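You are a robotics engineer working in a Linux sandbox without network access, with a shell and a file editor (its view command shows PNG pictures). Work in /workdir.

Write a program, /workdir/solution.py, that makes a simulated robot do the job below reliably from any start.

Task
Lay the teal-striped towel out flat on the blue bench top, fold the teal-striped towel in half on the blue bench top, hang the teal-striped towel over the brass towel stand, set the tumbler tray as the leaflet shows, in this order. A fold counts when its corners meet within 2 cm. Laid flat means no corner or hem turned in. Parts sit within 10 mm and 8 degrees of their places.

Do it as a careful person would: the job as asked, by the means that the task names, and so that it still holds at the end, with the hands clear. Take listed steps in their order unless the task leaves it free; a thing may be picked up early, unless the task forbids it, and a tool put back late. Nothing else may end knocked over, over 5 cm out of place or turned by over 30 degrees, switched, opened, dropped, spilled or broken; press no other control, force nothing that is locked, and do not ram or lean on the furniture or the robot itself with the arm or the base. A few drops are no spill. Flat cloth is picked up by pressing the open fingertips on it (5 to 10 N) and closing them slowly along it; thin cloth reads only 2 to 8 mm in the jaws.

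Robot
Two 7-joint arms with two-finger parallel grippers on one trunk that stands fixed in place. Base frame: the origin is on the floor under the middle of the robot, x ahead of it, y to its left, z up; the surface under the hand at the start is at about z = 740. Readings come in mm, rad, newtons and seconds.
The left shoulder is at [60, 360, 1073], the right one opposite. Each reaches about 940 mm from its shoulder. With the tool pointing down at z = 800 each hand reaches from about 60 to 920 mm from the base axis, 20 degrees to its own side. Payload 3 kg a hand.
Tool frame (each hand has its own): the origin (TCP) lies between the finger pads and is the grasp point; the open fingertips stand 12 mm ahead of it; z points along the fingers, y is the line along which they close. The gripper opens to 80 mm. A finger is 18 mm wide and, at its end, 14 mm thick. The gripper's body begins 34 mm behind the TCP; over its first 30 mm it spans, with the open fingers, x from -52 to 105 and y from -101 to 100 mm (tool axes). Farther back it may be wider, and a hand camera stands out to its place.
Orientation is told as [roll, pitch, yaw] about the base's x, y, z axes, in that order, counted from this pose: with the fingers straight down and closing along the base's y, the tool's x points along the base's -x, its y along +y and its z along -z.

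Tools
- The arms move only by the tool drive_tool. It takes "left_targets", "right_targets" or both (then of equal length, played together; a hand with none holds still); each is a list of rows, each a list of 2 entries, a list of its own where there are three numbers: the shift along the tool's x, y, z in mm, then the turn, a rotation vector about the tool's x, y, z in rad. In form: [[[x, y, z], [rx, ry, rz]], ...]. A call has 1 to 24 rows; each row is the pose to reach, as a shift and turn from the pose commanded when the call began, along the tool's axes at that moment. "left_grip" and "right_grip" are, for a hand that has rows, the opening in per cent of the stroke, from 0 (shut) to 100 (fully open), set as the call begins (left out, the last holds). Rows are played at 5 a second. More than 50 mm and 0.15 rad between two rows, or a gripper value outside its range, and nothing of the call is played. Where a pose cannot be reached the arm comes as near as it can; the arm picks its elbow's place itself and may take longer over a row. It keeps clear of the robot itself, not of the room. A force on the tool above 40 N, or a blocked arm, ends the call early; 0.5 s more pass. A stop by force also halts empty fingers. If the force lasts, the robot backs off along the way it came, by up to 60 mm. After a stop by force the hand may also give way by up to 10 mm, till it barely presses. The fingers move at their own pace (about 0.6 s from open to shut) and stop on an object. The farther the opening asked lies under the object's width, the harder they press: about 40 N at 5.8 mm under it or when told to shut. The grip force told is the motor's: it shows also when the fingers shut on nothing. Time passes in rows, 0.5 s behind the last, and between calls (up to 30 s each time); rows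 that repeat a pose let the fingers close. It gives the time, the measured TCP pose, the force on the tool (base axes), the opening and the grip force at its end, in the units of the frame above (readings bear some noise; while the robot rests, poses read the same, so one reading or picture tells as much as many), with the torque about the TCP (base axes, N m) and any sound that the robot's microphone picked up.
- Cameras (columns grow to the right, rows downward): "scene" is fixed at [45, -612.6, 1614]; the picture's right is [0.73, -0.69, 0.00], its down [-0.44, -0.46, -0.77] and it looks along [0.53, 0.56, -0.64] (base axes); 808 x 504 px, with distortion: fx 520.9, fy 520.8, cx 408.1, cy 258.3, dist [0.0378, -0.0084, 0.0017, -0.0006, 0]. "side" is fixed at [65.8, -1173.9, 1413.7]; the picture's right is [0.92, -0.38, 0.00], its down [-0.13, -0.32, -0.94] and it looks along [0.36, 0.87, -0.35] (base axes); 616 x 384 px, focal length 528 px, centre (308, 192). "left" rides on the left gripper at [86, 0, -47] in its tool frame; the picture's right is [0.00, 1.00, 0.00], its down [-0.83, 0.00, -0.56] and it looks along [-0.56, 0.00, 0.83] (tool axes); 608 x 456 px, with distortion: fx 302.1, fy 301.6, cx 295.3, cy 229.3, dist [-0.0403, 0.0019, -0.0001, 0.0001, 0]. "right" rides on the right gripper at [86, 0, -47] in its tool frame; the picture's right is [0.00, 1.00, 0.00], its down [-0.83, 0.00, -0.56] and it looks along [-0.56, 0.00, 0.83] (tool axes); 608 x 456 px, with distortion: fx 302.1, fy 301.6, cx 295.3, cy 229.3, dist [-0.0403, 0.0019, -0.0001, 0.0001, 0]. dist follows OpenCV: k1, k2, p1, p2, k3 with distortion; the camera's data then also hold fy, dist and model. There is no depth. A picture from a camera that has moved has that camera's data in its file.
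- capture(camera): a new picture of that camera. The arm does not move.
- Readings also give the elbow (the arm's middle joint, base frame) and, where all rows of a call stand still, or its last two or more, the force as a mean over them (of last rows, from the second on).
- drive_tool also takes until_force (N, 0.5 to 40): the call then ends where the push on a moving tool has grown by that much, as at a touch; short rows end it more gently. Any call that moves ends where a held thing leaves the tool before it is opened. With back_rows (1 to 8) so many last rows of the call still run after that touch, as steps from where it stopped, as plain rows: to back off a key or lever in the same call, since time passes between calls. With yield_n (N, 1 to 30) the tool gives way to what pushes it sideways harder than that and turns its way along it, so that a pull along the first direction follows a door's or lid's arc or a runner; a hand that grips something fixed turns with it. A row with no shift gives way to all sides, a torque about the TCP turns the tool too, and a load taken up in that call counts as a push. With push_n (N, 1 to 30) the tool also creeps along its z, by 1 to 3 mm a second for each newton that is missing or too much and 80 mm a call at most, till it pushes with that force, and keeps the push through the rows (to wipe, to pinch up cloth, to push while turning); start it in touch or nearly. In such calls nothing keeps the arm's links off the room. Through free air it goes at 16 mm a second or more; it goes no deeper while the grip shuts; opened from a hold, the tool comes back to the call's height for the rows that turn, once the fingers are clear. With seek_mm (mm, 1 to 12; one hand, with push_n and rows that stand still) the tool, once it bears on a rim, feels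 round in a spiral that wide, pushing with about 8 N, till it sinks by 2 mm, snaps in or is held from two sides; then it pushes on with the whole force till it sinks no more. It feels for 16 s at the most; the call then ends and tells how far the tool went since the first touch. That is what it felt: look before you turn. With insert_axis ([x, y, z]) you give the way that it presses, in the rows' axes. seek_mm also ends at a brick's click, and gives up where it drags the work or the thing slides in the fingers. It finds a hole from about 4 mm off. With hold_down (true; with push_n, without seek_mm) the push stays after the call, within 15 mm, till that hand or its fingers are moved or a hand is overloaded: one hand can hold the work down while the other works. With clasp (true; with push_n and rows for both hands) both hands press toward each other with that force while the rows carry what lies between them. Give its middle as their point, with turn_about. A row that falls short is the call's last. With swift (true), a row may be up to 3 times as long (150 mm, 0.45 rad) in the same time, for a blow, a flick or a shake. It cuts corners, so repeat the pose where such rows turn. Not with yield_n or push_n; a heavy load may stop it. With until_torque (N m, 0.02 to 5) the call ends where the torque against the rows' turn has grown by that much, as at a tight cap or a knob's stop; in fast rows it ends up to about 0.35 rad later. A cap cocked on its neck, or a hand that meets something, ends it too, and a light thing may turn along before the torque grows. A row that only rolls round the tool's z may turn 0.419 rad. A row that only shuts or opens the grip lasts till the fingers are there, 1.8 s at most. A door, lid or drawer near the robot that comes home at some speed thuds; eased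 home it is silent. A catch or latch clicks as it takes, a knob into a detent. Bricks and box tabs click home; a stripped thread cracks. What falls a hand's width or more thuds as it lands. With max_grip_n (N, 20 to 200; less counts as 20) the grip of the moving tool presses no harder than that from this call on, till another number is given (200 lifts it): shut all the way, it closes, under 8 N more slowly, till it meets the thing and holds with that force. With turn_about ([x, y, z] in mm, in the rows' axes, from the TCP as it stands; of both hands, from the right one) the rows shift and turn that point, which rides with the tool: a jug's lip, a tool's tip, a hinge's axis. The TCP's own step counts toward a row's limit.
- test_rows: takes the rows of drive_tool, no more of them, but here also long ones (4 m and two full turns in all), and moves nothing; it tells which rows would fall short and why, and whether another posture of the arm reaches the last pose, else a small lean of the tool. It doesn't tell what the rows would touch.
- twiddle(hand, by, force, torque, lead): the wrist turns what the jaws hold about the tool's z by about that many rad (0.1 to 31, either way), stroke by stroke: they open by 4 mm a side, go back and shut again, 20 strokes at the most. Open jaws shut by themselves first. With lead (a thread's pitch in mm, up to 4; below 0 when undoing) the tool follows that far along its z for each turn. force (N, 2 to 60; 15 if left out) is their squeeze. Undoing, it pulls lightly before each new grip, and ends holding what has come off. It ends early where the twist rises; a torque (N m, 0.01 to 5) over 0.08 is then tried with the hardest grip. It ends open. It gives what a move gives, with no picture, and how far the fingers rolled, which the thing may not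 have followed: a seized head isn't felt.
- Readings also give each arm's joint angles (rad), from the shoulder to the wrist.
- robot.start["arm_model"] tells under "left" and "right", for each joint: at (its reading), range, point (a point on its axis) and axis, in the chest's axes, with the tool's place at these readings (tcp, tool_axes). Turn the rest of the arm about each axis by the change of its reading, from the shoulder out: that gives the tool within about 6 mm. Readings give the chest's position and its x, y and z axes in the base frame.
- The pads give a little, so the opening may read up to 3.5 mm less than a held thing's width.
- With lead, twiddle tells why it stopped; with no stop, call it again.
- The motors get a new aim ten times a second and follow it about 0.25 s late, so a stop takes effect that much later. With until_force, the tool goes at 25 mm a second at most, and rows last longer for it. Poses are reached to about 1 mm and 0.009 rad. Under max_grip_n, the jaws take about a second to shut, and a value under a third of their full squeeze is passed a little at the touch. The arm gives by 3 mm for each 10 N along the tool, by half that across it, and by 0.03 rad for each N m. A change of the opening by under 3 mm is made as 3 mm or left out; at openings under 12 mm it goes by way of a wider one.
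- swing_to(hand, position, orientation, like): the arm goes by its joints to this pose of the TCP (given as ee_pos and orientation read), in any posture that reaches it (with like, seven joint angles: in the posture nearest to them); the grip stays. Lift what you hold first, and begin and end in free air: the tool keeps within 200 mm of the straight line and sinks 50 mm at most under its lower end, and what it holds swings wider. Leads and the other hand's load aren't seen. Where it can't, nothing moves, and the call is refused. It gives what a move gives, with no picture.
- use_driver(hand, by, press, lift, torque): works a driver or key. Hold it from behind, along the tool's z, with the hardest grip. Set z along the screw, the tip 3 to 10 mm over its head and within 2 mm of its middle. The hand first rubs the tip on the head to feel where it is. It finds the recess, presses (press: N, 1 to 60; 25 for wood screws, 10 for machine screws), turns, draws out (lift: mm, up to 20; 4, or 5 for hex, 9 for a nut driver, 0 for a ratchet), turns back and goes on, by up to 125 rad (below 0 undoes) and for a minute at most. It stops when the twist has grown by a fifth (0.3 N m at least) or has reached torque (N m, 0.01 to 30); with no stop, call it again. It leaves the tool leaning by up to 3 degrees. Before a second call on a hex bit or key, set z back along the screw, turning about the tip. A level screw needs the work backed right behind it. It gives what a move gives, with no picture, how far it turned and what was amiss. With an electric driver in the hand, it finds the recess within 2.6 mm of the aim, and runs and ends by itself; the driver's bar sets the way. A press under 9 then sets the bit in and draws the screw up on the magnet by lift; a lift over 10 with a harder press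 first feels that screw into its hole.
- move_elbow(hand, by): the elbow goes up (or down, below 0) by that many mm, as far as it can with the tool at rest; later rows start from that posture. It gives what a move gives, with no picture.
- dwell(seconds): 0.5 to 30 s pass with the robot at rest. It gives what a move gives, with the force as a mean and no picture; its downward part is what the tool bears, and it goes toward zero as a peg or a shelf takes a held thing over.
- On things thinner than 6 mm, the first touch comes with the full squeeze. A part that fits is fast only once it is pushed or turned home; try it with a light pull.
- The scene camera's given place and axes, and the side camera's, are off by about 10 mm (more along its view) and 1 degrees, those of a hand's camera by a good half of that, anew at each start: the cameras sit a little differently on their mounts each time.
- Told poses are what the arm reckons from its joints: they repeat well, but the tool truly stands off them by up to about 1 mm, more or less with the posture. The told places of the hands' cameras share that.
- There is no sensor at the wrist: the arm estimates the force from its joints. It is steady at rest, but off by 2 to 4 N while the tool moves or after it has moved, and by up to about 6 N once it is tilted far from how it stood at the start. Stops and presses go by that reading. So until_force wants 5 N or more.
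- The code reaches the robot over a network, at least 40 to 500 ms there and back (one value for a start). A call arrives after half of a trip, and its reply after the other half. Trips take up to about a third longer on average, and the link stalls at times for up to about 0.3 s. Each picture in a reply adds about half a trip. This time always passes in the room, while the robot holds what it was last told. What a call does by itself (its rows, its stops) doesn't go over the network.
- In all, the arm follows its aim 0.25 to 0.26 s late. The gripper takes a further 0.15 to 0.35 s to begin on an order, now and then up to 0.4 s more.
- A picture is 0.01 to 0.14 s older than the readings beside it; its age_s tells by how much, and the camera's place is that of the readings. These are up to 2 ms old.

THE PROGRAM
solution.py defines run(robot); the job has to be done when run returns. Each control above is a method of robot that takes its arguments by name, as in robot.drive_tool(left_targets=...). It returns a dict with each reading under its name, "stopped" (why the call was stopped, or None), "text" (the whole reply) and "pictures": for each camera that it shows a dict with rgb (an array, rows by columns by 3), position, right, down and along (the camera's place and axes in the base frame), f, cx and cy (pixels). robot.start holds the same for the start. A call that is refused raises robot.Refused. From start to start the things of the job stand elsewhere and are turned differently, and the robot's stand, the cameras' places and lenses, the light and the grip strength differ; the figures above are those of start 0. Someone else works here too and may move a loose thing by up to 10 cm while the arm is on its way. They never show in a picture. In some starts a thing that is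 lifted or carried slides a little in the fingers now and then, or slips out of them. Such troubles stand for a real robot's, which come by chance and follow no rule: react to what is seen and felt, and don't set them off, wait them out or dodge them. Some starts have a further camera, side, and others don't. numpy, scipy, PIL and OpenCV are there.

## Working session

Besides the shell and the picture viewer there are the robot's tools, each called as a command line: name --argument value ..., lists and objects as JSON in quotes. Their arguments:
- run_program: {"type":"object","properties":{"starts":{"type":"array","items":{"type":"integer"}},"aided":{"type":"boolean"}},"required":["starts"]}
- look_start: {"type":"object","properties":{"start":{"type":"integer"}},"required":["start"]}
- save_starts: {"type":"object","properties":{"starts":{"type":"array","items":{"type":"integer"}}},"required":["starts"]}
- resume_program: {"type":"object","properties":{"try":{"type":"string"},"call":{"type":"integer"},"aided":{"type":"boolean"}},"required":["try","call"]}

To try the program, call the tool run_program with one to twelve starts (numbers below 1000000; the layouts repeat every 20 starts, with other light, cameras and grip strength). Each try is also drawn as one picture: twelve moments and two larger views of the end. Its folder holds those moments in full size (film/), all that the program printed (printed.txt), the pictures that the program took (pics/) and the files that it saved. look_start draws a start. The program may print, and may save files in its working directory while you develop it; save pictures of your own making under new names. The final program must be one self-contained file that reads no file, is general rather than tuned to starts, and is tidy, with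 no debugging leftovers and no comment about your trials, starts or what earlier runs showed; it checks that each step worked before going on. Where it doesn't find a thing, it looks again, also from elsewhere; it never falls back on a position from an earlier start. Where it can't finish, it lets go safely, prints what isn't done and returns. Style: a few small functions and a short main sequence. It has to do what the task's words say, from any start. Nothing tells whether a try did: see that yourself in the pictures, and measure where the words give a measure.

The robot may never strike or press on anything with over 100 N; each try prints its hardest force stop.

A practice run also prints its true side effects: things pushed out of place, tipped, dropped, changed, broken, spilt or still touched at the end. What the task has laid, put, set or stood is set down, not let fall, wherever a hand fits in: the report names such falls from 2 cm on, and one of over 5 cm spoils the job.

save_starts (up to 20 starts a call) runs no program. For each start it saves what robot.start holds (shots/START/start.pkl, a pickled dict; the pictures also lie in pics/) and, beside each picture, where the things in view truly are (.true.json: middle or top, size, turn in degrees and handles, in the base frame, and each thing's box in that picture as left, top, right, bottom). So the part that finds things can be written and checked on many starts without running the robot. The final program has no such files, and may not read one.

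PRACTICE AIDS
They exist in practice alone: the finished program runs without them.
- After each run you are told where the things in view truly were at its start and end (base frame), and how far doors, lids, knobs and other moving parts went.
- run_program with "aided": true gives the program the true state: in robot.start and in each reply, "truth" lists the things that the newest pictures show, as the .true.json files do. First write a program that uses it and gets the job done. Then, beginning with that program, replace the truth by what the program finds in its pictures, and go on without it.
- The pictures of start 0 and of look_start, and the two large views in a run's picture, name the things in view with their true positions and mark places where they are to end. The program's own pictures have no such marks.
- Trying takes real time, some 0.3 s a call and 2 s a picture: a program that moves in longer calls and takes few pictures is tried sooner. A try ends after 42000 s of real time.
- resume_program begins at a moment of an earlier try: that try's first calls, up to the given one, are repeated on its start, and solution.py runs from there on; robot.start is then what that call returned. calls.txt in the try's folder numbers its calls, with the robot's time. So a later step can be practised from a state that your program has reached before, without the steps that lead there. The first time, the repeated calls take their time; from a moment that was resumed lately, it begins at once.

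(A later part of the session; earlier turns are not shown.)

run_program --starts '[1403,1404,1412,1417,1409,1411,1421,1413,1400,1402,1405,1419]'

```text
start 1403: the program ran to its end; ended at 942 s after 467 calls; force stops 0; side effects: none; picture: runs/124_start1403/film.png
truly, at the start (base frame, mm): teal-striped towel middle [614.0, 87.0, 760.0], its own corners [[484.0, 23.0, 743.0], [598.0, 62.0, 743.0], [721.0, 75.0, 762.0], [536.0, 245.0, 744.0]], 33% lying open; blue bench top top [815.0, 20.0, 740.0], turned -90.0 degrees; tumbler tray middle [548.0, -314.0, 744.0], turned 85.0 degrees; round mat middle [838.0, -199.0, 784.0], turned -18.0 degrees; tooth glass middle [678.0, -288.0, 783.0], turned -87.0 degrees; round mat middle [824.0, -241.0, 784.0], turned -18.0 degrees; tooth glass middle [719.0, -385.0, 783.0], turned -122.0 degrees
truly, at the end (base frame, mm): teal-striped towel middle [696.0, 411.0, 913.0], its own corners [[843.0, 433.0, 861.0], [547.0, 434.0, 874.0], [547.0, 427.0, 853.0], [833.0, 410.0, 852.0]], 14% lying open; blue bench top top [815.0, 20.0, 740.0], turned -90.0 degrees; tumbler tray middle [548.0, -314.0, 744.0], turned 85.0 degrees; round mat middle [544.0, -363.0, 749.0], turned 114.0 degrees; tooth glass middle [553.0, -267.0, 795.0], turned -102.0 degrees; round mat middle [552.0, -269.0, 749.0], turned 117.0 degrees; tooth glass middle [544.0, -360.0, 795.0], turned -122.0 degrees
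[ 86.0] SETBACK stopped in row 13 (right hand): the held thing left the tool; the commanded pose is now the measured one flat_step>lay_anew>spread>carry>move
[703.7] towel done ['corners', 'diagonal', 'edge', 'edge', 'edge'] 1
[855.6] SETBACK the fingers missed the brown glass_step>pick_up
[927.8] tray done 2
The job is done.

start 1404: the program ran to its end; ended at 372 s after 279 calls; force stops 0; side effects: none; picture: runs/124_start1404/film.png
truly, at the start (base frame, mm): 
truly, at the end (base frame, mm): teal-striped towel middle [559.0, 461.0, 913.0], its own corners [[706.0, 481.0, 860.0], [421.0, 474.0, 869.0], [412.0, 469.0, 847.0], [706.0, 473.0, 850.0]], 13% lying open; blue bench top top [665.0, 70.0, 740.0], turned -90.0 degrees; tumbler tray middle [430.0, -277.0, 744.0], turned 83.0 degrees; round mat middle [424.0, -325.0, 749.0], turned 117.0 degrees; tooth glass middle [437.0, -229.0, 795.0], turned -73.0 degrees; round mat middle [436.0, -231.0, 749.0], turned 115.0 degrees; tooth glass middle [425.0, -323.0, 795.0], turned -118.0 degrees
[240.2] towel done ['corners'] 0
[366.0] tray done 0
The job is done.

start 1412: the program ran to its end; ended at 368 s after 304 calls; force stops 0; side effects: none; picture: runs/124_start1412/film.png
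truly, at the start (base frame, mm): 
truly, at the end (base frame, mm): teal-striped towel middle [560.0, 460.0, 913.0], its own corners [[705.0, 482.0, 864.0], [416.0, 478.0, 871.0], [414.0, 474.0, 850.0], [706.0, 475.0, 852.0]], 13% lying open; blue bench top top [665.0, 70.0, 740.0], turned -90.0 degrees; tumbler tray middle [406.0, -258.0, 744.0], turned -95.0 degrees; round mat middle [402.0, -304.0, 749.0], turned 117.0 degrees; tooth glass middle [413.0, -208.0, 795.0], turned -112.0 degrees; round mat middle [412.0, -212.0, 749.0], turned 117.0 degrees; tooth glass middle [405.0, -301.0, 795.0], turned -78.0 degrees
[249.5] towel done ['corners'] 0
[363.9] tray done 0
The job is done.

start 1417: the program ran to its end; ended at 396 s after 302 calls; force stops 0; side effects: none; picture: runs/124_start1417/film.png
truly, at the start (base frame, mm): 
truly, at the end (base frame, mm): teal-striped towel middle [559.0, 461.0, 913.0], its own corners [[705.0, 482.0, 861.0], [415.0, 478.0, 869.0], [413.0, 474.0, 848.0], [706.0, 475.0, 851.0]], 13% lying open; blue bench top top [665.0, 70.0, 740.0], turned -90.0 degrees; tumbler tray middle [428.0, -151.0, 744.0], turned -110.0 degrees; round mat middle [410.0, -193.0, 749.0], turned -56.0 degrees; tooth glass middle [448.0, -105.0, 795.0], turned -65.0 degrees; round mat middle [444.0, -105.0, 749.0], turned -56.0 degrees; tooth glass middle [413.0, -191.0, 795.0], turned -77.0 degrees
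[232.3] towel done ['corners'] 0
[331.3] SETBACK the fingers missed the brown glass_step>pick_up
[390.9] tray done 1
The job is done.

start 1409: the program ran to its end; ended at 799 s after 461 calls; force stops 0; side effects: none; picture: runs/124_start1409/film.png
truly, at the start (base frame, mm): 
truly, at the end (base frame, mm): teal-striped towel middle [452.0, 461.0, 913.0], its own corners [[313.0, 481.0, 860.0], [605.0, 487.0, 869.0], [603.0, 468.0, 856.0], [314.0, 461.0, 849.0]], 13% lying open; blue bench top top [565.0, 70.0, 740.0], turned -90.0 degrees; tumbler tray middle [301.0, -295.0, 744.0], turned -96.0 degrees; round mat middle [296.0, -344.0, 749.0], turned 111.0 degrees; tooth glass middle [309.0, -247.0, 795.0], turned -70.0 degrees; round mat middle [308.0, -249.0, 749.0], turned -57.0 degrees; tooth glass middle [297.0, -342.0, 795.0], turned -59.0 degrees
[147.2] SETBACK stopped in row 21 (right hand): the held thing left the tool; the commanded pose is now the measured one flat_step>lay_anew>spread>carry>move
[576.8] towel done ['corners', 'edge', 'edge'] 1
[786.6] tray done 1
The job is done.

start 1411: the program ran to its end; ended at 658 s after 427 calls; force stops 0; side effects: none; picture: runs/124_start1411/film.png
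truly, at the start (base frame, mm): 
truly, at the end (base frame, mm): teal-striped towel middle [456.0, 461.0, 913.0], its own corners [[605.0, 483.0, 864.0], [317.0, 479.0, 860.0], [313.0, 474.0, 845.0], [603.0, 463.0, 855.0]], 13% lying open; blue bench top top [565.0, 70.0, 740.0], turned -90.0 degrees; tumbler tray middle [305.0, -231.0, 744.0], turned 88.0 degrees; round mat middle [303.0, -279.0, 749.0], turned 114.0 degrees; tooth glass middle [308.0, -182.0, 795.0], turned -86.0 degrees; round mat middle [308.0, -185.0, 749.0], turned 116.0 degrees; tooth glass middle [302.0, -276.0, 795.0], turned -74.0 degrees
[ 64.8] SETBACK stopped in row 20 (left hand): the held thing left the tool; the commanded pose is now the measured one flat_step>lay_anew>spread>carry>move
[501.4] towel done ['corners', 'diagonal', 'edge', 'edge'] 1
[651.0] tray done 1
The job is done.

start 1421: the program ran to its end; ended at 462 s after 319 calls; force stops 0; side effects: none; picture: runs/124_start1421/film.png
truly, at the start (base frame, mm): 
truly, at the end (base frame, mm): teal-striped towel middle [603.0, 411.0, 913.0], its own corners [[751.0, 433.0, 864.0], [465.0, 424.0, 869.0], [455.0, 421.0, 852.0], [750.0, 425.0, 853.0]], 13% lying open; blue bench top top [715.0, 20.0, 740.0], turned -90.0 degrees; tumbler tray middle [479.0, -163.0, 744.0], turned 85.0 degrees; round mat middle [474.0, -210.0, 749.0], turned 117.0 degrees; tooth glass middle [485.0, -115.0, 795.0], turned -70.0 degrees; round mat middle [483.0, -117.0, 749.0], turned 114.0 degrees; tooth glass middle [476.0, -208.0, 795.0], turned -64.0 degrees
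[273.0] towel done ['corners'] 0
[377.9] SETBACK the fingers missed the brown glass_step>pick_up
[455.7] tray done 1
The job is done.

start 1413: the program ran to its end; ended at 1501 s after 1059 calls; force stops 1, the hardest at 43 N; side effects: none; picture: runs/124_start1413/film.png
truly, at the start (base frame, mm): 
truly, at the end (base frame, mm): 
[ 70.0] SETBACK stopped in row 13 (right hand): the held thing left the tool; the commanded pose is now the measured one flat_step>lay_anew>spread>carry>move
[168.0] SETBACK stopped in row 4 (right hand): the force on the tool passed its limit at 43 N (the readings are from after the stop) (ha flat_step>lay_anew>take_diagonal>take_lowest_corner>pinch_loose>pinch>go>move
[473.9] SETBACK stopped in row 6 (right hand): the held thing left the tool; the commanded pose is now the measured one flat_step>lay_anew>spread>carry>move
[537.3] SETBACK stopped in row 7 (left hand): the held thing left the tool; the commanded pose is now the measured one flat_step>lay_anew>take_diagonal>take_lowest_corner>trail>move
[771.2] SETBACK stopped in row 10 (left hand): the held thing left the tool; the commanded pose is now the measured one flat_step>lay_anew>spread>carry>move
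[801.5] SETBACK stopped in row 10 (left hand): the held thing left the tool; the commanded pose is now the measured one towel_steps>persist
[1223.8] SETBACK an arm did not reach its pose hang_step>carry>move
[1247.2] SETBACK the towel is not where it was seen hang_step>upper_corners>hem_corners>relocate
[1254.5] SETBACK the towel is not where it was seen hang_step>upper_corners>hem_corners>relocate
[1258.0] SETBACK the towel is not where it was seen towel_steps>persist
[1272.2] SETBACK no end of the towel could be taken flat_step>lay_anew>take_diagonal>take_any_end
[1301.8] SETBACK no end of the towel could be taken flat_step>lay_anew>take_diagonal>take_any_end
[1322.7] SETBACK no end of the towel could be taken flat_step>lay_anew>take_diagonal>take_any_end
[1337.8] SETBACK no end of the towel could be taken flat_step>lay_anew>take_diagonal>take_any_end
[1376.4] SETBACK no end of the towel could be taken flat_step>lay_anew>take_diagonal>take_any_end
[1379.7] SETBACK no end of the towel could be taken towel_steps>persist
[1399.1] SETBACK no end of the towel could be taken flat_step>lay_anew>take_diagonal>take_any_end
[1435.1] SETBACK no end of the towel could be taken flat_step>lay_anew>take_diagonal>take_any_end
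[1453.4] SETBACK no end of the towel could be taken flat_step>lay_anew>take_diagonal>take_any_end
[1468.5] SETBACK no end of the towel could be taken flat_step>lay_anew>take_diagonal>take_any_end
CRASH RuntimeError('dev time limit') [('go', 646), ('unwind', 623), ('move', 568), ('g', 1835)]

start 1400: the program ran to its end; ended at 440 s after 310 calls; force stops 0; side effects: none; picture: runs/124_start1400/film.png
truly, at the start (base frame, mm): 
truly, at the end (base frame, mm): teal-striped towel middle [512.0, 411.0, 913.0], its own corners [[662.0, 434.0, 860.0], [369.0, 426.0, 858.0], [365.0, 423.0, 845.0], [659.0, 429.0, 850.0]], 13% lying open; blue bench top top [615.0, 20.0, 740.0], turned -90.0 degrees; tumbler tray middle [405.0, -219.0, 744.0], turned -82.0 degrees; round mat middle [414.0, -265.0, 749.0], turned 113.0 degrees; tooth glass middle [401.0, -171.0, 795.0], turned -111.0 degrees; round mat middle [397.0, -170.0, 749.0], turned 118.0 degrees; tooth glass middle [414.0, -262.0, 795.0], turned -59.0 degrees
[230.4] towel done ['corners'] 0
[317.5] SETBACK the fingers missed the green glass_step>pick_up
[427.6] tray done 1
The job is done.

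start 1402: the program ran to its end; ended at 340 s after 238 calls; force stops 0; side effects: none; picture: runs/124_start1402/film.png
truly, at the start (base frame, mm): 
truly, at the end (base frame, mm): teal-striped towel middle [562.0, 361.0, 913.0], its own corners [[709.0, 382.0, 860.0], [421.0, 379.0, 863.0], [415.0, 376.0, 852.0], [709.0, 375.0, 850.0]], 13% lying open; blue bench top top [665.0, -30.0, 740.0], turned -90.0 degrees; tumbler tray middle [426.0, -336.0, 744.0], turned 80.0 degrees; round mat middle [414.0, -378.0, 751.0], turned 116.0 degrees; tooth glass middle [434.0, -288.0, 795.0], turned -51.0 degrees; round mat middle [433.0, -287.0, 749.0], turned -57.0 degrees; tooth glass middle [420.0, -382.0, 796.0], turned -49.0 degrees
[206.8] towel done ['corners'] 0
[334.6] tray done 0
The job is done.

start 1405: the program ran to its end; ended at 419 s after 287 calls; force stops 0; side effects: none; picture: runs/124_start1405/film.png
truly, at the start (base frame, mm): 
truly, at the end (base frame, mm): teal-striped towel middle [459.0, 261.0, 913.0], its own corners [[609.0, 283.0, 864.0], [321.0, 276.0, 863.0], [313.0, 274.0, 848.0], [606.0, 277.0, 853.0]], 14% lying open; blue bench top top [565.0, -130.0, 740.0], turned -90.0 degrees; tumbler tray middle [319.0, -377.0, 744.0], turned -95.0 degrees; round mat middle [316.0, -427.0, 749.0], turned 145.0 degrees; tooth glass middle [325.0, -329.0, 795.0], turned -65.0 degrees; round mat middle [323.0, -331.0, 749.0], turned 100.0 degrees; tooth glass middle [316.0, -425.0, 795.0], turned -175.0 degrees; coaster rack middle [450.0, -352.0, 757.0], turned -59.0 degrees
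[232.3] towel done ['corners'] 0
[304.9] SETBACK the fingers missed the green glass_step>pick_up
[412.1] tray done 1
The job is done.

start 1419: the program ran to its end; ended at 581 s after 371 calls; force stops 0; side effects: none; picture: runs/124_start1419/film.png
truly, at the start (base frame, mm): 
truly, at the end (base frame, mm): teal-striped towel middle [459.0, 311.0, 913.0], its own corners [[611.0, 333.0, 863.0], [320.0, 326.0, 855.0], [316.0, 323.0, 841.0], [610.0, 323.0, 852.0]], 13% lying open; blue bench top top [565.0, -80.0, 740.0], turned -90.0 degrees; tumbler tray middle [343.0, -443.0, 744.0], turned -85.0 degrees; round mat middle [348.0, -491.0, 749.0], turned 115.0 degrees; tooth glass middle [341.0, -396.0, 796.0], turned -85.0 degrees; round mat middle [336.0, -391.0, 751.0], turned 105.0 degrees; tooth glass middle [348.0, -485.0, 795.0], turned -63.0 degrees; coaster rack middle [486.0, -308.0, 757.0], turned -91.0 degrees
[ 39.2] SETBACK stopped in row 3 (left hand): the held thing left the tool; the commanded pose is now the measured one flat_step>lay_anew>take_near_edge>move
[267.8] towel done ['corners'] 1
[396.1] SETBACK stopped in row 1 (right hand): the held thing left the tool; the commanded pose is now the measured one glass_step>set_down>go>move
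[576.3] tray done 2
The job is done.
```

```bash
cd /workdir && cp solution_cand_15.py solution.py && grep -H -E "leans|fold error" runs/124_*/log.txt | cut -c1-140; awk '/^\[11[5-9][0-9]\.|^\[12[0-7][0-9]\./{p=1} p{print; n++} n>90{exit}' runs/124_start1413/log.txt | cut -c1-260
```

```text
runs/124_start1400/log.txt:[167.4] fold error [-7. -2. -3. -1.] [318. 106.  -2.]
runs/124_start1400/log.txt:[195.2] leans 45 15 32
runs/124_start1402/log.txt:[138.9] fold error [-7. -2. -8. -0.] [344.  71.   1.]
runs/124_start1402/log.txt:[167.3] leans 32 15 32
runs/124_start1403/log.txt:[625.5] fold error [-3. -2. -3. -0.] [490. 119.  -1.]
runs/124_start1403/log.txt:[662.0] leans 75 30 32
runs/124_start1404/log.txt:[171.5] fold error [-6.  0. -5. -4.] [356. 168.   1.]
runs/124_start1404/log.txt:[202.0] leans 60 15 32
runs/124_start1405/log.txt:[163.9] fold error [-4. -1. -5. -1.] [280. -27.  -1.]
runs/124_start1405/log.txt:[191.1] leans 32 30 32
runs/124_start1409/log.txt:[496.9] fold error [-6. -1. -4. -2.] [334. 194.  -3.]
runs/124_start1409/log.txt:[529.8] leans 45 15 32
runs/124_start1411/log.txt:[435.9] fold error [-2.  2. -3. -1.] [322. 171.   1.]
runs/124_start1411/log.txt:[464.4] leans 45 0 32
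runs/124_start1412/log.txt:[188.9] fold error [-1. -1. -4.  1.] [348. 162.   1.]
runs/124_start1412/log.txt:[215.5] leans 60 15 32
runs/124_start1413/log.txt:[1178.3] fold error [ 0. -1. -2. -3.] [392. 119.  -1.]
runs/124_start1413/log.txt:[1208.2] leans 45 15 32
runs/124_start1417/log.txt:[170.0] fold error [-4.  0. -6. -7.] [340. 168.   2.]
runs/124_start1417/log.txt:[197.8] leans 60 15 32
runs/124_start1419/log.txt:[194.0] fold error [-3.  6. -6. -2.] [283.  25.   0.]
runs/124_start1419/log.txt:[223.8] leans 32 30 32
runs/124_start1421/log.txt:[206.1] fold error [ 1. -0. -0. -2.] [400. 113.   2.]
runs/124_start1421/log.txt:[235.7] leans 45 15 32
[1151.7] pinch right  L [401.   5. 798. -18.   0.   4.] 3.8 R [635. -26. 756.  -0.  10. 181.] 4.0 cpu 0.1
[1151.7] plan_fold [396. 115.   0.] L [401.   5. 798. -18.   0.   4.] 3.8 R [635. -26. 756.  -0.  10. 181.] 4.0 cpu 0.0
    locate teal [416. 244.   0.] 60 -> [413.  246.7  -5.2] 0.98
    locate teal [416. -14.   0.] 60 -> [410.   -8.6  -2.9] 0.99
[1165.4] lower [396. 115.   0.] [392. 119.  -1.] [1. 3.] 255.0
    locate teal [413. 248.  -1.] 120 -> [413.4 245.3  -0. ] 0.74
    locate teal [410. -10.  -1.] 120 -> [408.2 -11.9  -1.4] 0.83
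[1178.3] fold error [ 0. -1. -2. -3.] [392. 119.  -1.]
[1178.3] CHECKPOINT fold
    locate teal [413. 248.  -1.] 120 -> [412.4 244.2   1.5] 0.73
    locate teal [410. -10.  -1.] 120 -> [408.1 -11.4  -1.6] 0.83
    locate cloth [590. 242. 179.] 60 -> [592.5 250.5 182.5] 0.99
    locate cloth [586. -16. 179.] 60 -> [588.7 -20.  176.6] 0.99
    locate cloth [593. 250. 182.] 30 -> [589.9 245.1 177. ] 1.00
    [1190.2] stop/sound: stopped in row 14 (left hand): the force on the tool changed by as much as was asked; the commanded pose now lies on the row's line, as far along as the tool got []
[1190.2] touch 8.0 [0. 0.]
[1194.2] pinch left  L [566. 246. 760.   1.   0. -93.] 8.8 R [ 420. -450. 1120.   -0.    0.   32.] 80.0 cpu 0.1
    locate cloth [589. -20. 177.] 30 -> [592.5  -5.4 188.7] 1.00
    locate cloth [593.  -5. 189.] 30 -> [589.2  -5.4 188.3] 1.00
    [1204.3] stop/sound: stopped in row 15 (right hand): the force on the tool changed by as much as was asked; the commanded pose now lies on the row's line, as far along as the tool got []
[1204.3] touch 7.6 [ 0. -0.]
[1208.2] pinch right  L [566. 246. 762.   1.   0. -93.] 8.3 R [564.  -9. 758.  -0.   0.  98.] 10.5 cpu 0.2
    no reach: left hand would fall short: row 6, 7, 8, 9 (row 6: the arm would meet the other arm; short by 50.0 mm and 0.0 rad; another posture of the arm reaches the last pose) right hand would fall short: row 5, 6, 7, 8 (row 5: the arm is stretched; short b
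    no reach: left hand would fall short: row 6, 7, 8, 9 (row 6: the arm would meet the other arm; short by 50.0 mm and 0.0 rad; another posture of the arm reaches the last pose) right hand would fall short: row 5, 6, 7, 8 (row 5: the arm is stretched; short b
    no reach: left hand would fall short: row 6, 7, 8, 9 (row 6: the arm would meet the other arm; short by 50.0 mm and 0.0 rad; another posture of the arm reaches the last pose) right hand would fall short: row 5, 6, 7, 8 (row 5: the arm is stretched; short b
    no reach: left hand would fall short: row 6, 7, 8, 9 (row 6: the arm would meet the other arm; short by 55.0 mm and 0.0 rad; another posture of the arm reaches the last pose) right hand would fall short: row 5, 6, 7, 8 (row 5: the arm is stretched; short b
    no reach: left hand would fall short: row 6, 7, 8, 9 (row 6: the arm would meet the other arm; short by 55.0 mm and 0.0 rad; another posture of the arm reaches the last pose) right hand would fall short: row 5, 6, 7, 8 (row 5: the arm is stretched; short b
    no reach: left hand would fall short: row 6, 7, 8, 9 (row 6: the arm would meet the other arm; short by 55.0 mm and 0.0 rad; another posture of the arm reaches the last pose) right hand would fall short: row 5, 6, 7, 8 (row 5: the arm is stretched; short b
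    no reach: left hand would fall short: row 6 (row 6: the arm would meet the other arm; short by 4.0 mm and 0.0 rad; another posture of the arm reaches the last pose) right hand would fall short: row 5, 6 (row 5: the arm is stretched; short by 47.0 mm and 0.
    no reach: left hand would fall short: row 6 (row 6: the arm would meet the other arm; short by 4.0 mm and 0.0 rad; another posture of the arm reaches the last pose) right hand would fall short: row 5, 6 (row 5: the arm is stretched; short by 47.0 mm and 0.
    no reach: left hand would fall short: row 6 (row 6: the arm would meet the other arm; short by 4.0 mm and 0.0 rad; another posture of the arm reaches the last pose) right hand would fall short: row 5, 6 (row 5: the arm is stretched; short by 47.0 mm and 0.
    no reach: left hand would fall short: row 6, 7, 8, 9 (row 6: the arm would meet the other arm; short by 9.0 mm and 0.0 rad; another posture of the arm reaches the last pose) right hand would fall short: row 6, 7, 8 (row 6: the arm is stretched; short by 84
    no reach: left hand would fall short: row 6, 7, 8, 9 (row 6: the arm would meet the other arm; short by 10.0 mm and 0.0 rad; another posture of the arm reaches the last pose) right hand would fall short: row 6, 7, 8 (row 6: the arm is stretched; short by 8
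    no reach: left hand would fall short: row 6, 7, 8, 9 (row 6: the arm would meet the other arm; short by 10.0 mm and 0.0 rad; another posture of the arm reaches the last pose) right hand would fall short: row 6, 7, 8 (row 6: the arm is stretched; short by 8
[1208.2] leans 45 15 32
[1217.8] carried 7.9 7.9 [ 478.  256. 1194.   45.    0.   -7.]
    [1221.0] ODD hang_step>carry ['right hand out of reach, approached as far as the arm can: row 10 (row 10: the arm is stretched; short by 5.0 mm and 0.0 rad)']
    [1223.8] ODD hang_step>carry ['right hand out of reach, approached as far as the arm can: row 5 (row 5: the arm is stretched; short by 17.0 mm and 0.035 rad)']
[1223.8] SETBACK an arm did not reach its pose hang_step>carry>move
[1223.8] Traceback (most recent call last):
  File "solution.py", line 1729, in persist
    if step(cell, *args):
       ~~~~^^^^^^^^^^^^^
  File "solution.py", line 1490, in hang_step
    carry(cell, drape, step=20)
    ~~~~~^^^^^^^^^^^^^^^^^^^^^^
  File "solution.py", line 802, in carry
    touched = cell.move(split(waypoints), step=step, **options)
  File "solution.py", line 576, in move
    raise OutOfReach("an arm did not reach its pose")
<run_path>.OutOfReach: an arm did not reach its pose

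    [1228.0] ODD let_go>lay_down ['right hand out of reach, approached as far as the arm can: row 1 (row 1: the arm is stretched; short by 8.0 mm and 0.0 rad)']
    locate teal [516. 229.   0.] 120 -> [0. 0. 0.] 0.00
[1247.2] SETBACK the towel is not where it was seen hang_step>upper_corners>hem_corners>relocate
[1247.2] Traceback (most recent call last):
  File "solution.py", line 1729, in persist
    if step(cell, *args):
       ~~~~^^^^^^^^^^^^^
  File "solution.py", line 1479, in hang_step
    view, upper = upper_corners(cell)
                  ~~~~~~~~~~~~~^^^^^^
  File "solution.py", line 1372, in upper_corners
    return view, hem_corners([view, view], upper_model, cell.towel, 120)
                 ~~~~~~~~~~~^^^^^^^^^^^^^^^^^^^^^^^^^^^^^^^^^^^^^^^^^^^^
  File "solution.py", line 1326, in hem_corners
    return [relocate(view, Grasp(make_model(side), guess, 90 * side), span)
            ~~~~~~~~^^^^^^^^^^^^^^^^^^^^^^^^^^^^^^^^^^^^^^^^^^^^^^^^^^^^^^^
  File "solution.py", line 844, in relocate
    raise Setback("the towel is not where it was seen")
<run_path>.Setback: the towel is not where it was seen

[1250.7] lay_down  L [ 607.  101. 1087.   -0.   16.   -0.] 0.0 R [ 422. -449. 1121.    0.    0.   32.] 79.6 cpu 0.0
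    locate teal [516. 229.   0.] 120 -> [0. 0. 0.] 0.00
[1254.5] SETBACK the towel is not where it was seen hang_step>upper_corners>hem_corners>relocate
[1254.5] Traceback (most recent call last):
  File "solution.py", line 1729, in persist
    if step(cell, *args):
       ~~~~^^^^^^^^^^^^^
  File "solution.py", line 1479, in hang_step
    view, upper = upper_corners(cell)
                  ~~~~~~~~~~~~~^^^^^^
  File "solution.py", line 1372, in upper_corners
    return view, hem_corners([view, view], upper_model, cell.towel, 120)
                 ~~~~~~~~~~~^^^^^^^^^^^^^^^^^^^^^^^^^^^^^^^^^^^^^^^^^^^^
  File "solution.py", line 1326, in hem_corners
    return [relocate(view, Grasp(make_model(side), guess, 90 * side), span)
            ~~~~~~~~^^^^^^^^^^^^^^^^^^^^^^^^^^^^^^^^^^^^^^^^^^^^^^^^^^^^^^^
  File "solution.py", line 844, in relocate
    raise Setback("the towel is not where it was seen")
<run_path>.Setback: the towel is not where it was seen
```

View /workdir/runs/124_start1413/film.png

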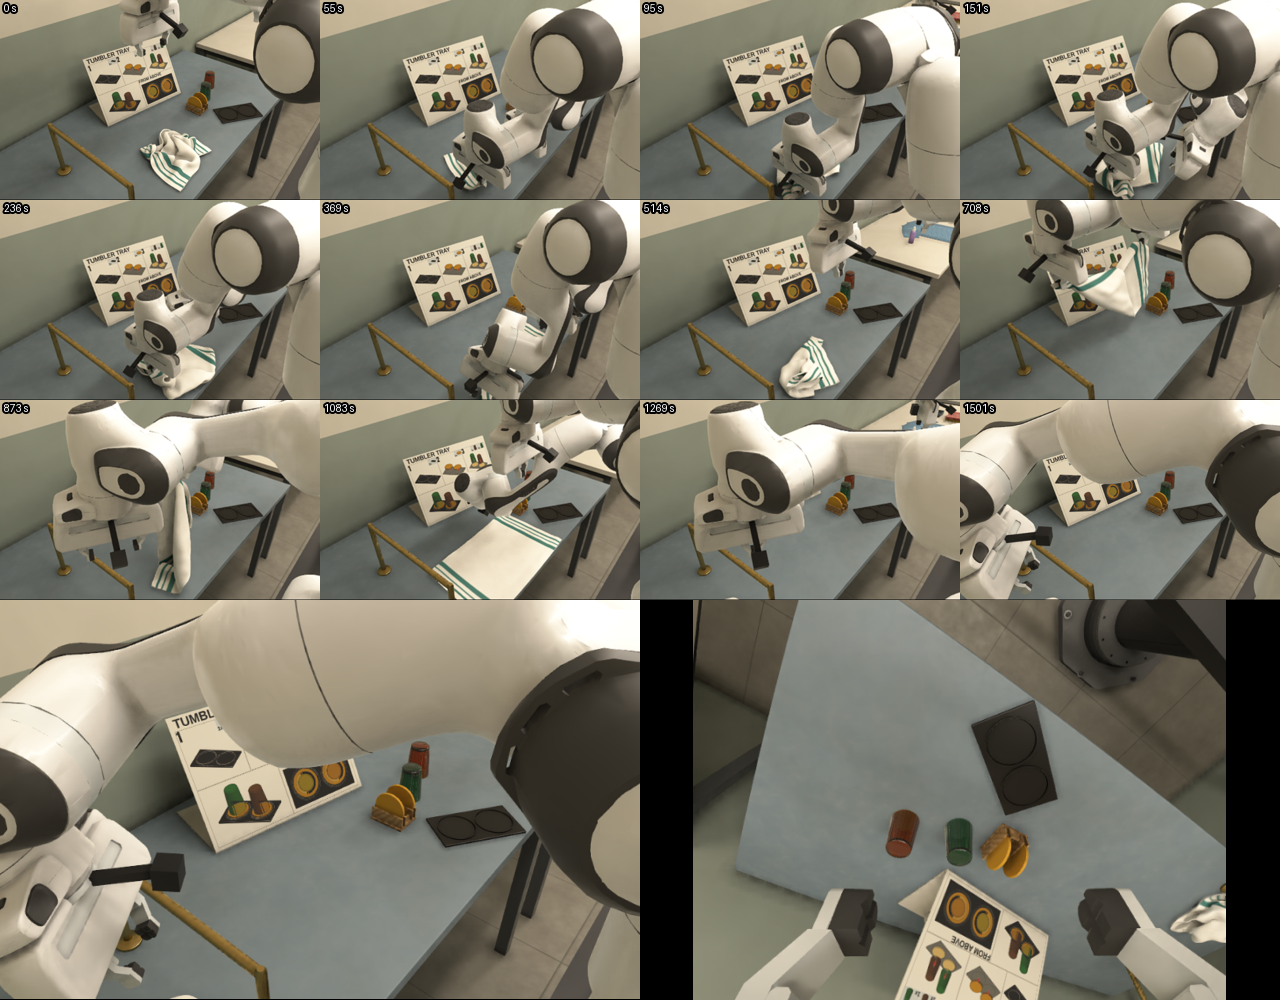

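```bash
cd /workdir && python3 - <<'E'
import json,numpy as np
np.set_printoptions(precision=0,suppress=True,linewidth=200)
for l in open('runs/124_start1413/joints.txt'):
    d=json.loads(l)
    if 1207<d['t']<1275: print(d['t'],d['n'][:5],d['where'][-40:],np.array(d['left'][1]),np.degrees(d['left'][2]),np.array(d['right'][1]),np.degrees(d['right'][2]),d['odd'])
E
sed -n '/^def let_go/,$p' solution.py; cat tmp/pt.py
```

```text
1208.2 drive hang_step>pinch>close_on>press [566. 246. 762.] [  1.   0. -93.] [564.  -9. 758.] [-0.  0. 98.] []
1214.0 drive hang_step>lift_to_rail>carry [ 658.  270. 1118.] [   0.    3. -126.] [ 513.   73. 1116.] [18.  0. 54.] []
1217.8 drive hang_step>lift_to_rail>carry [ 727.  269. 1199.] [ -0.   7. 180.] [ 478.  256. 1194.] [45.  0. -7.] []
1221.0 drive hang_step>carry [ 728.  456. 1200.] [   0.    7. -176.] [ 480.  417. 1194.] [45. -0. -3.] ['right hand out of reach, approached as far as the arm can: row 10 (row 10: the arm is stretched; short by 5.0 mm and 0.0 rad)']
1223.8 drive hang_step>carry [ 728.  455. 1110.] [   0.    7. -176.] [ 480.  422. 1122.] [38.  0. -2.] ['right hand out of reach, approached as far as the arm can: row 5 (row 5: the arm is stretched; short by 17.0 mm and 0.035 rad)']
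1227.1 dwell let_go [ 728.  455. 1110.] [   0.    7. -176.] [ 480.  422. 1122.] [38.  0. -2.] []
1228.0 drive let_go>lay_down [ 728.  456. 1124.] [   0.    7. -176.] [ 480.  420. 1129.] [38. -0. -2.] ['right hand out of reach, approached as far as the arm can: row 1 (row 1: the arm is stretched; short by 8.0 mm and 0.0 rad)']
1229.7 drive let_go>open_and_rise>grip [ 728.  456. 1125.] [  -0.    7. -176.] [ 479.  420. 1129.] [38. -0. -2.] []
1231.1 drive let_go>open_and_rise [ 724.  455. 1204.] [  -0.    7. -176.] [ 480.  420. 1129.] [38. -0. -2.] []
1232.8 drive let_go>open_and_rise>grip [ 724.  455. 1204.] [  -0.    7. -176.] [ 479.  420. 1129.] [38. -0. -2.] []
1234.4 drive let_go>open_and_rise [ 724.  455. 1204.] [  -0.    7. -176.] [ 477.  395. 1201.] [38. -0. -2.] []
1240.3 drive hang_step>upper_corners>overview>park>go [ 724.  455. 1205.] [  -0.    7. -176.] [ 422. -450. 1121.] [ 0.  0. 32.] []
1243.9 drive hang_step>upper_corners>overview>go [ 666.  277. 1145.] [  0.  11. -88.] [ 422. -450. 1121.] [ 0.  0. 32.] []
1247.2 drive hang_step>upper_corners>overview>go [ 607.  101. 1087.] [ 0. 16.  0.] [ 422. -449. 1121.] [ 0.  0. 32.] []
1250.7 dwell let_go [ 607.  101. 1087.] [-0. 16. -0.] [ 422. -449. 1121.] [ 0.  0. 32.] []
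1252.7 drive hang_step>upper_corners>overview>park>go [ 607.  101. 1087.] [-0. 16. -0.] [ 420. -451. 1120.] [ 0.  0. 32.] []
1254.5 drive hang_step>upper_corners>overview>go [ 508.  100. 1117.] [0. 2. 0.] [ 419. -451. 1120.] [ 0.  0. 32.] []
1258.0 dwell let_go [ 508.  100. 1116.] [0. 2. 0.] [ 419. -451. 1120.] [ 0.  0. 32.] []
1261.2 dwell let_go [ 508.  100. 1116.] [0. 2. 0.] [ 419. -451. 1120.] [ 0.  0. 32.] []
1262.5 drive flat_step>overview>park>go [ 508.  100. 1116.] [0. 2. 0.] [ 420. -450. 1120.] [ 0.  0. 32.] []
1263.6 drive flat_step>overview>go [ 500.  100. 1137.] [ 0. 16.  0.] [ 420. -450. 1120.] [ 0.  0. 32.] []
1265.6 drive _anew>take_diagonal>take_any_end>park>go [ 500.  100. 1136.] [ 0. 16.  0.] [ 420. -450. 1121.] [ 0.  0. 32.] []
1266.5 drive ke_diagonal>take_any_end>pinch>go>unwind [ 500.  100. 1136.] [ 0. 16.  0.] [ 420. -450. 1120.] [ 0.  0. 32.] []
1269.3 swing gonal>take_any_end>pinch>go>unwind>swing [ 420.  450. 1119.] [  0.  -0. -33.] [ 421. -450. 1120.] [-0. -0. 32.] []
1270.5 drive _anew>take_diagonal>take_any_end>park>go [ 420.  450. 1120.] [  0.   0. -33.] [ 420. -451. 1120.] [-0. -0. 32.] []
1271.4 drive ke_diagonal>take_any_end>pinch>go>unwind [ 420.  450. 1120.] [  0.   0. -33.] [ 420. -451. 1120.] [-0. -0. 32.] []
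1272.2 swing gonal>take_any_end>pinch>go>unwind>swing [ 420.  450. 1120.] [  0.   0. -33.] [ 420. -451. 1120.] [-0. -0. 32.] []
def let_go(cell):
    cell.state.update(cell.robot.dwell(seconds=2))  # fingers that have lost their hold shut meanwhile
    with suppress(Setback):
        put_back(cell) if cell.load else lay_down(cell)
    for hand in HANDS:
        if cell.pose(hand)[2] < HOVER - 40 or hand in cell.pinching:
            with suppress(Setback):
                open_and_rise(cell, min(cell.width(hand) + 22, 80), hand)
    cell.pinching.clear()


def persist(cell, step, *args, tries=10, setbacks=5):
    """Repeat a step until it tells that its work is done."""
    reason, most = "it kept coming out wrong", cell.setbacks + setbacks
    for _ in range(tries):
        try:
            if step(cell, *args):
                return
        except (Setback, cell.robot.Refused) as setback:
            reason, cell.setbacks = setback, cell.setbacks + 1
            let_go(cell)
            if cell.setbacks >= most:
                break
    raise Setback(reason)


def towel_steps(cell):
    """If a later step spoils the towel's shape, all three begin anew."""
    cell.lower_corners = None
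    persist(cell, flat_step, tries=20)
    persist(cell, fold_step, setbacks=3)
    persist(cell, hang_step, tries=5, setbacks=3)
    return True


def set_tray(cell):
    """A mat in each ring, the green glass on the left one and the brown glass on the right."""
    for side, filled in ((-1, []), (1, [-1])):
        cell.touch_ups = 0
        persist(cell, mat_step, side, filled, tries=14, setbacks=7)
    cell.bodies["rack"] = put(rack_shape(()), cell.places["rack"])
    with suppress(Setback):                # the brown glass may have to make room first
        persist(cell, glass_step, "green", 1)
    persist(cell, glass_step, "brown", -1)
    persist(cell, glass_step, "green", 1)


def run(robot):
    cell = Cell(robot)
    to_do = ["lay the towel flat, fold it and hang it", "set the tumbler tray"]
    try:
        persist(cell, survey)
        persist(cell, towel_steps, tries=5, setbacks=40)
        to_do.pop(0)
        cell.park("left")
        set_tray(cell)
        to_do.pop(0)
        if not hangs(cell):
            to_do.append("hang the towel")
            raise Setback("it has slid off the rail")
        print("The job is done.")
    except Setback as reason:
        let_go(cell)
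        print("Not done: %s (%s)." % ("; ".join(to_do), reason))
# pt.py scale cols run:t,t,t  -> pictures nearest these times (t+ = next one)
exec(open('/workdir/tmp/rv.py').read())
sc,cols=float(sys.argv[1]),int(sys.argv[2]); ims=[]
for a in sys.argv[3:]:
    r,ts=a.split(':')
    for t in ts.split(','):
        fs=sorted((f for f in glob.glob(f'/workdir/runs/{r}/pics/*.png')),key=lambda f:int(os.path.basename(f).split('_')[0]))
        n=at(r,float(t.rstrip('+-'))); i=[int(os.path.basename(f).split('_')[0]) for f in fs].index(n)+t.count('+')-t.count('-')
        im=cv2.resize(cv2.imread(fs[i]),(608,456)); cv2.putText(im,r[-4:]+':'+t+' '+os.path.basename(fs[i])[:-4],(5,22),0,.7,(0,0,255),2); ims.append(cv2.resize(im,None,fx=sc,fy=sc,interpolation=cv2.INTER_AREA))
tile(ims,cols)
```

```bash
cd /workdir && python3 tmp/pt.py 0.75 3 124_start1413:1224,1224+,1224++,1247.3,1254.6,1263.7; awk '/^\[1258\./{p=1} p' runs/124_start1413/log.txt | grep -v -E '^  File|^    [a-z_]+ ?[(=]|\^\^|^$|Traceback|^    (raise|if|return|for)' | cut -c1-200 | head -70
```

```text
[1258.0] lay_down  L [ 508.  100. 1116.    0.    2.    0.] 0.0 R [ 419. -451. 1120.    0.    0.   32.] 79.6 cpu 0.0
[1258.0] SETBACK the towel is not where it was seen towel_steps>persist
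<run_path>.Setback: the towel is not where it was seen
[1261.2] lay_down  L [ 508.  100. 1116.    0.    2.    0.] 0.0 R [ 419. -451. 1120.    0.    0.   32.] 79.6 cpu 0.0
    locate teal [ 496.  200. -102.] 240 -> [0. 0. 0.] 0.00
    locate teal [ 496.  200. -102.] 240 -> [0. 0. 0.] 0.00
    locate teal [496.  -0.  78.] 240 -> [0. 0. 0.] 0.00
    locate teal [496.  -0.  78.] 240 -> [0. 0. 0.] 0.00
    locate teal [ 496.  200. -102.] 240 -> [0. 0. 0.] 0.00
    locate teal [ 496.  200. -102.] 240 -> [0. 0. 0.] 0.00
    locate teal [496.  -0.  78.] 240 -> [0. 0. 0.] 0.00
    locate teal [496.  -0.  78.] 240 -> [0. 0. 0.] 0.00
[1263.6] flat [0, 0, 0, 0] [0. 0. 0. 0.] [0. 0. 0. 0. 0. 0. 0. 0.]
    locate teal [813. 179. 142.] 50 -> [0. 0. 0.] 0.00
    locate striped [813. 179. 142.] 70 -> [0. 0. 0.] 0.00
    locate teal [259. 109.  49.] 50 -> [0. 0. 0.] 0.00
    locate striped [259. 109.  49.] 70 -> [0. 0. 0.] 0.00
    locate teal [768. 677. 219.] 50 -> [0. 0. 0.] 0.00
    locate striped [768. 677. 219.] 70 -> [0. 0. 0.] 0.00
    locate teal [463. -10. 301.] 50 -> [0. 0. 0.] 0.00
    locate striped [463. -10. 301.] 70 -> [0. 0. 0.] 0.00
    locate teal [145. 269.  20.] 50 -> [0. 0. 0.] 0.00
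    locate striped [145. 269.  20.] 70 -> [0. 0. 0.] 0.00
    locate teal [569.  27. 102.] 50 -> [0. 0. 0.] 0.00
    locate striped [569.  27. 102.] 70 -> [0. 0. 0.] 0.00
    locate teal [251. 758. 305.] 50 -> [0. 0. 0.] 0.00
    locate striped [251. 758. 305.] 70 -> [0. 0. 0.] 0.00
    locate teal [579.  18. 284.] 50 -> [0. 0. 0.] 0.00
    locate striped [579.  18. 284.] 70 -> [0. 0. 0.] 0.00
[1263.6] plan_flat diagonal [536.  85.   0.] L [ 500.  100. 1137.    0.   16.    0.] 0.0 R [ 420. -450. 1120.    0.    0.   32.] 79.6 cpu 0.0
[1272.2] SETBACK no end of the towel could be taken flat_step>lay_anew>take_diagonal>take_any_end
<run_path>.Setback: no end of the towel could be taken
[1275.5] lay_down  L [ 420.  450. 1120.    0.    0.  -33.] 0.0 R [ 420. -451. 1120.   -0.   -0.   32.] 79.6 cpu 0.0
    locate teal [ 496.  200. -102.] 240 -> [0. 0. 0.] 0.00
    locate teal [ 496.  200. -102.] 240 -> [0. 0. 0.] 0.00
    locate teal [496.  -0.  78.] 240 -> [0. 0. 0.] 0.00
    locate teal [496.  -0.  78.] 240 -> [0. 0. 0.] 0.00
    locate teal [ 496.  200. -102.] 240 -> [0. 0. 0.] 0.00
    locate teal [ 496.  200. -102.] 240 -> [0. 0. 0.] 0.00
    locate teal [496.  -0.  78.] 240 -> [0. 0. 0.] 0.00
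    locate teal [496.  -0.  78.] 240 -> [0. 0. 0.] 0.00
[1279.2] flat [0, 0, 0, 0] [0. 0. 0. 0.] [0. 0. 0. 0. 0. 0. 0. 0.]
    locate teal [778. 138. 134.] 50 -> [0. 0. 0.] 0.00
    locate striped [778. 138. 134.] 70 -> [0. 0. 0.] 0.00
    locate teal [227. 153.  39.] 50 -> [0. 0. 0.] 0.00
    locate striped [227. 153.  39.] 70 -> [0. 0. 0.] 0.00
    locate teal [204. 783. 304.] 50 -> [0. 0. 0.] 0.00
    locate striped [204. 783. 304.] 70 -> [0. 0. 0.] 0.00
    locate teal [ 350. -102.  323.] 50 -> [0. 0. 0.] 0.00
    locate striped [ 350. -102.  323.] 70 -> [0. 0. 0.] 0.00
    locate teal [179. 218.  31.] 50 -> [0. 0. 0.] 0.00
    locate striped [179. 218.  31.] 70 -> [0. 0. 0.] 0.00
    locate teal [719. 157. 130.] 50 -> [0. 0. 0.] 0.00
    locate striped [719. 157. 130.] 70 -> [0. 0. 0.] 0.00
    locate teal [277. 830. 296.] 50 -> [0. 0. 0.] 0.00
    locate striped [277. 830. 296.] 70 -> [0. 0. 0.] 0.00
    locate teal [233. 742. 312.] 50 -> [0. 0. 0.] 0.00
    locate striped [233. 742. 312.] 70 -> [0. 0. 0.] 0.00
[1279.2] plan_flat diagonal [536.  85.   0.] L [ 404.   99. 1126.    0.    2.    0.] 0.0 R [ 419. -450. 1120.   -0.    0.   32.] 79.6 cpu 0.0
    locate striped [460. 551. 226.] 30 -> [470.4 513.  214.9] 0.39
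[1301.8] SETBACK no end of the towel could be taken flat_step>lay_anew>take_diagonal>take_any_end
<run_path>.Setback: no end of the towel could be taken
[1305.1] lay_down  L [ 421.  450. 1120.   -0.   -0.  -32.] 43.6 R [ 420. -450. 1120.    0.   -0.   32.] 79.6 cpu 0.0
    locate teal [ 496.  200. -102.] 240 -> [0. 0. 0.] 0.00
    locate teal [ 496.  200. -102.] 240 -> [0. 0. 0.] 0.00
    locate teal [496.  -0.  78.] 240 -> [0. 0. 0.] 0.00
    locate teal [496.  -0.  78.] 240 -> [0. 0. 0.] 0.00
    locate teal [ 496.  200. -102.] 240 -> [0. 0. 0.] 0.00
    locate teal [ 496.  200. -102.] 240 -> [0. 0. 0.] 0.00
    locate teal [496.  -0.  78.] 240 -> [0. 0. 0.] 0.00
```

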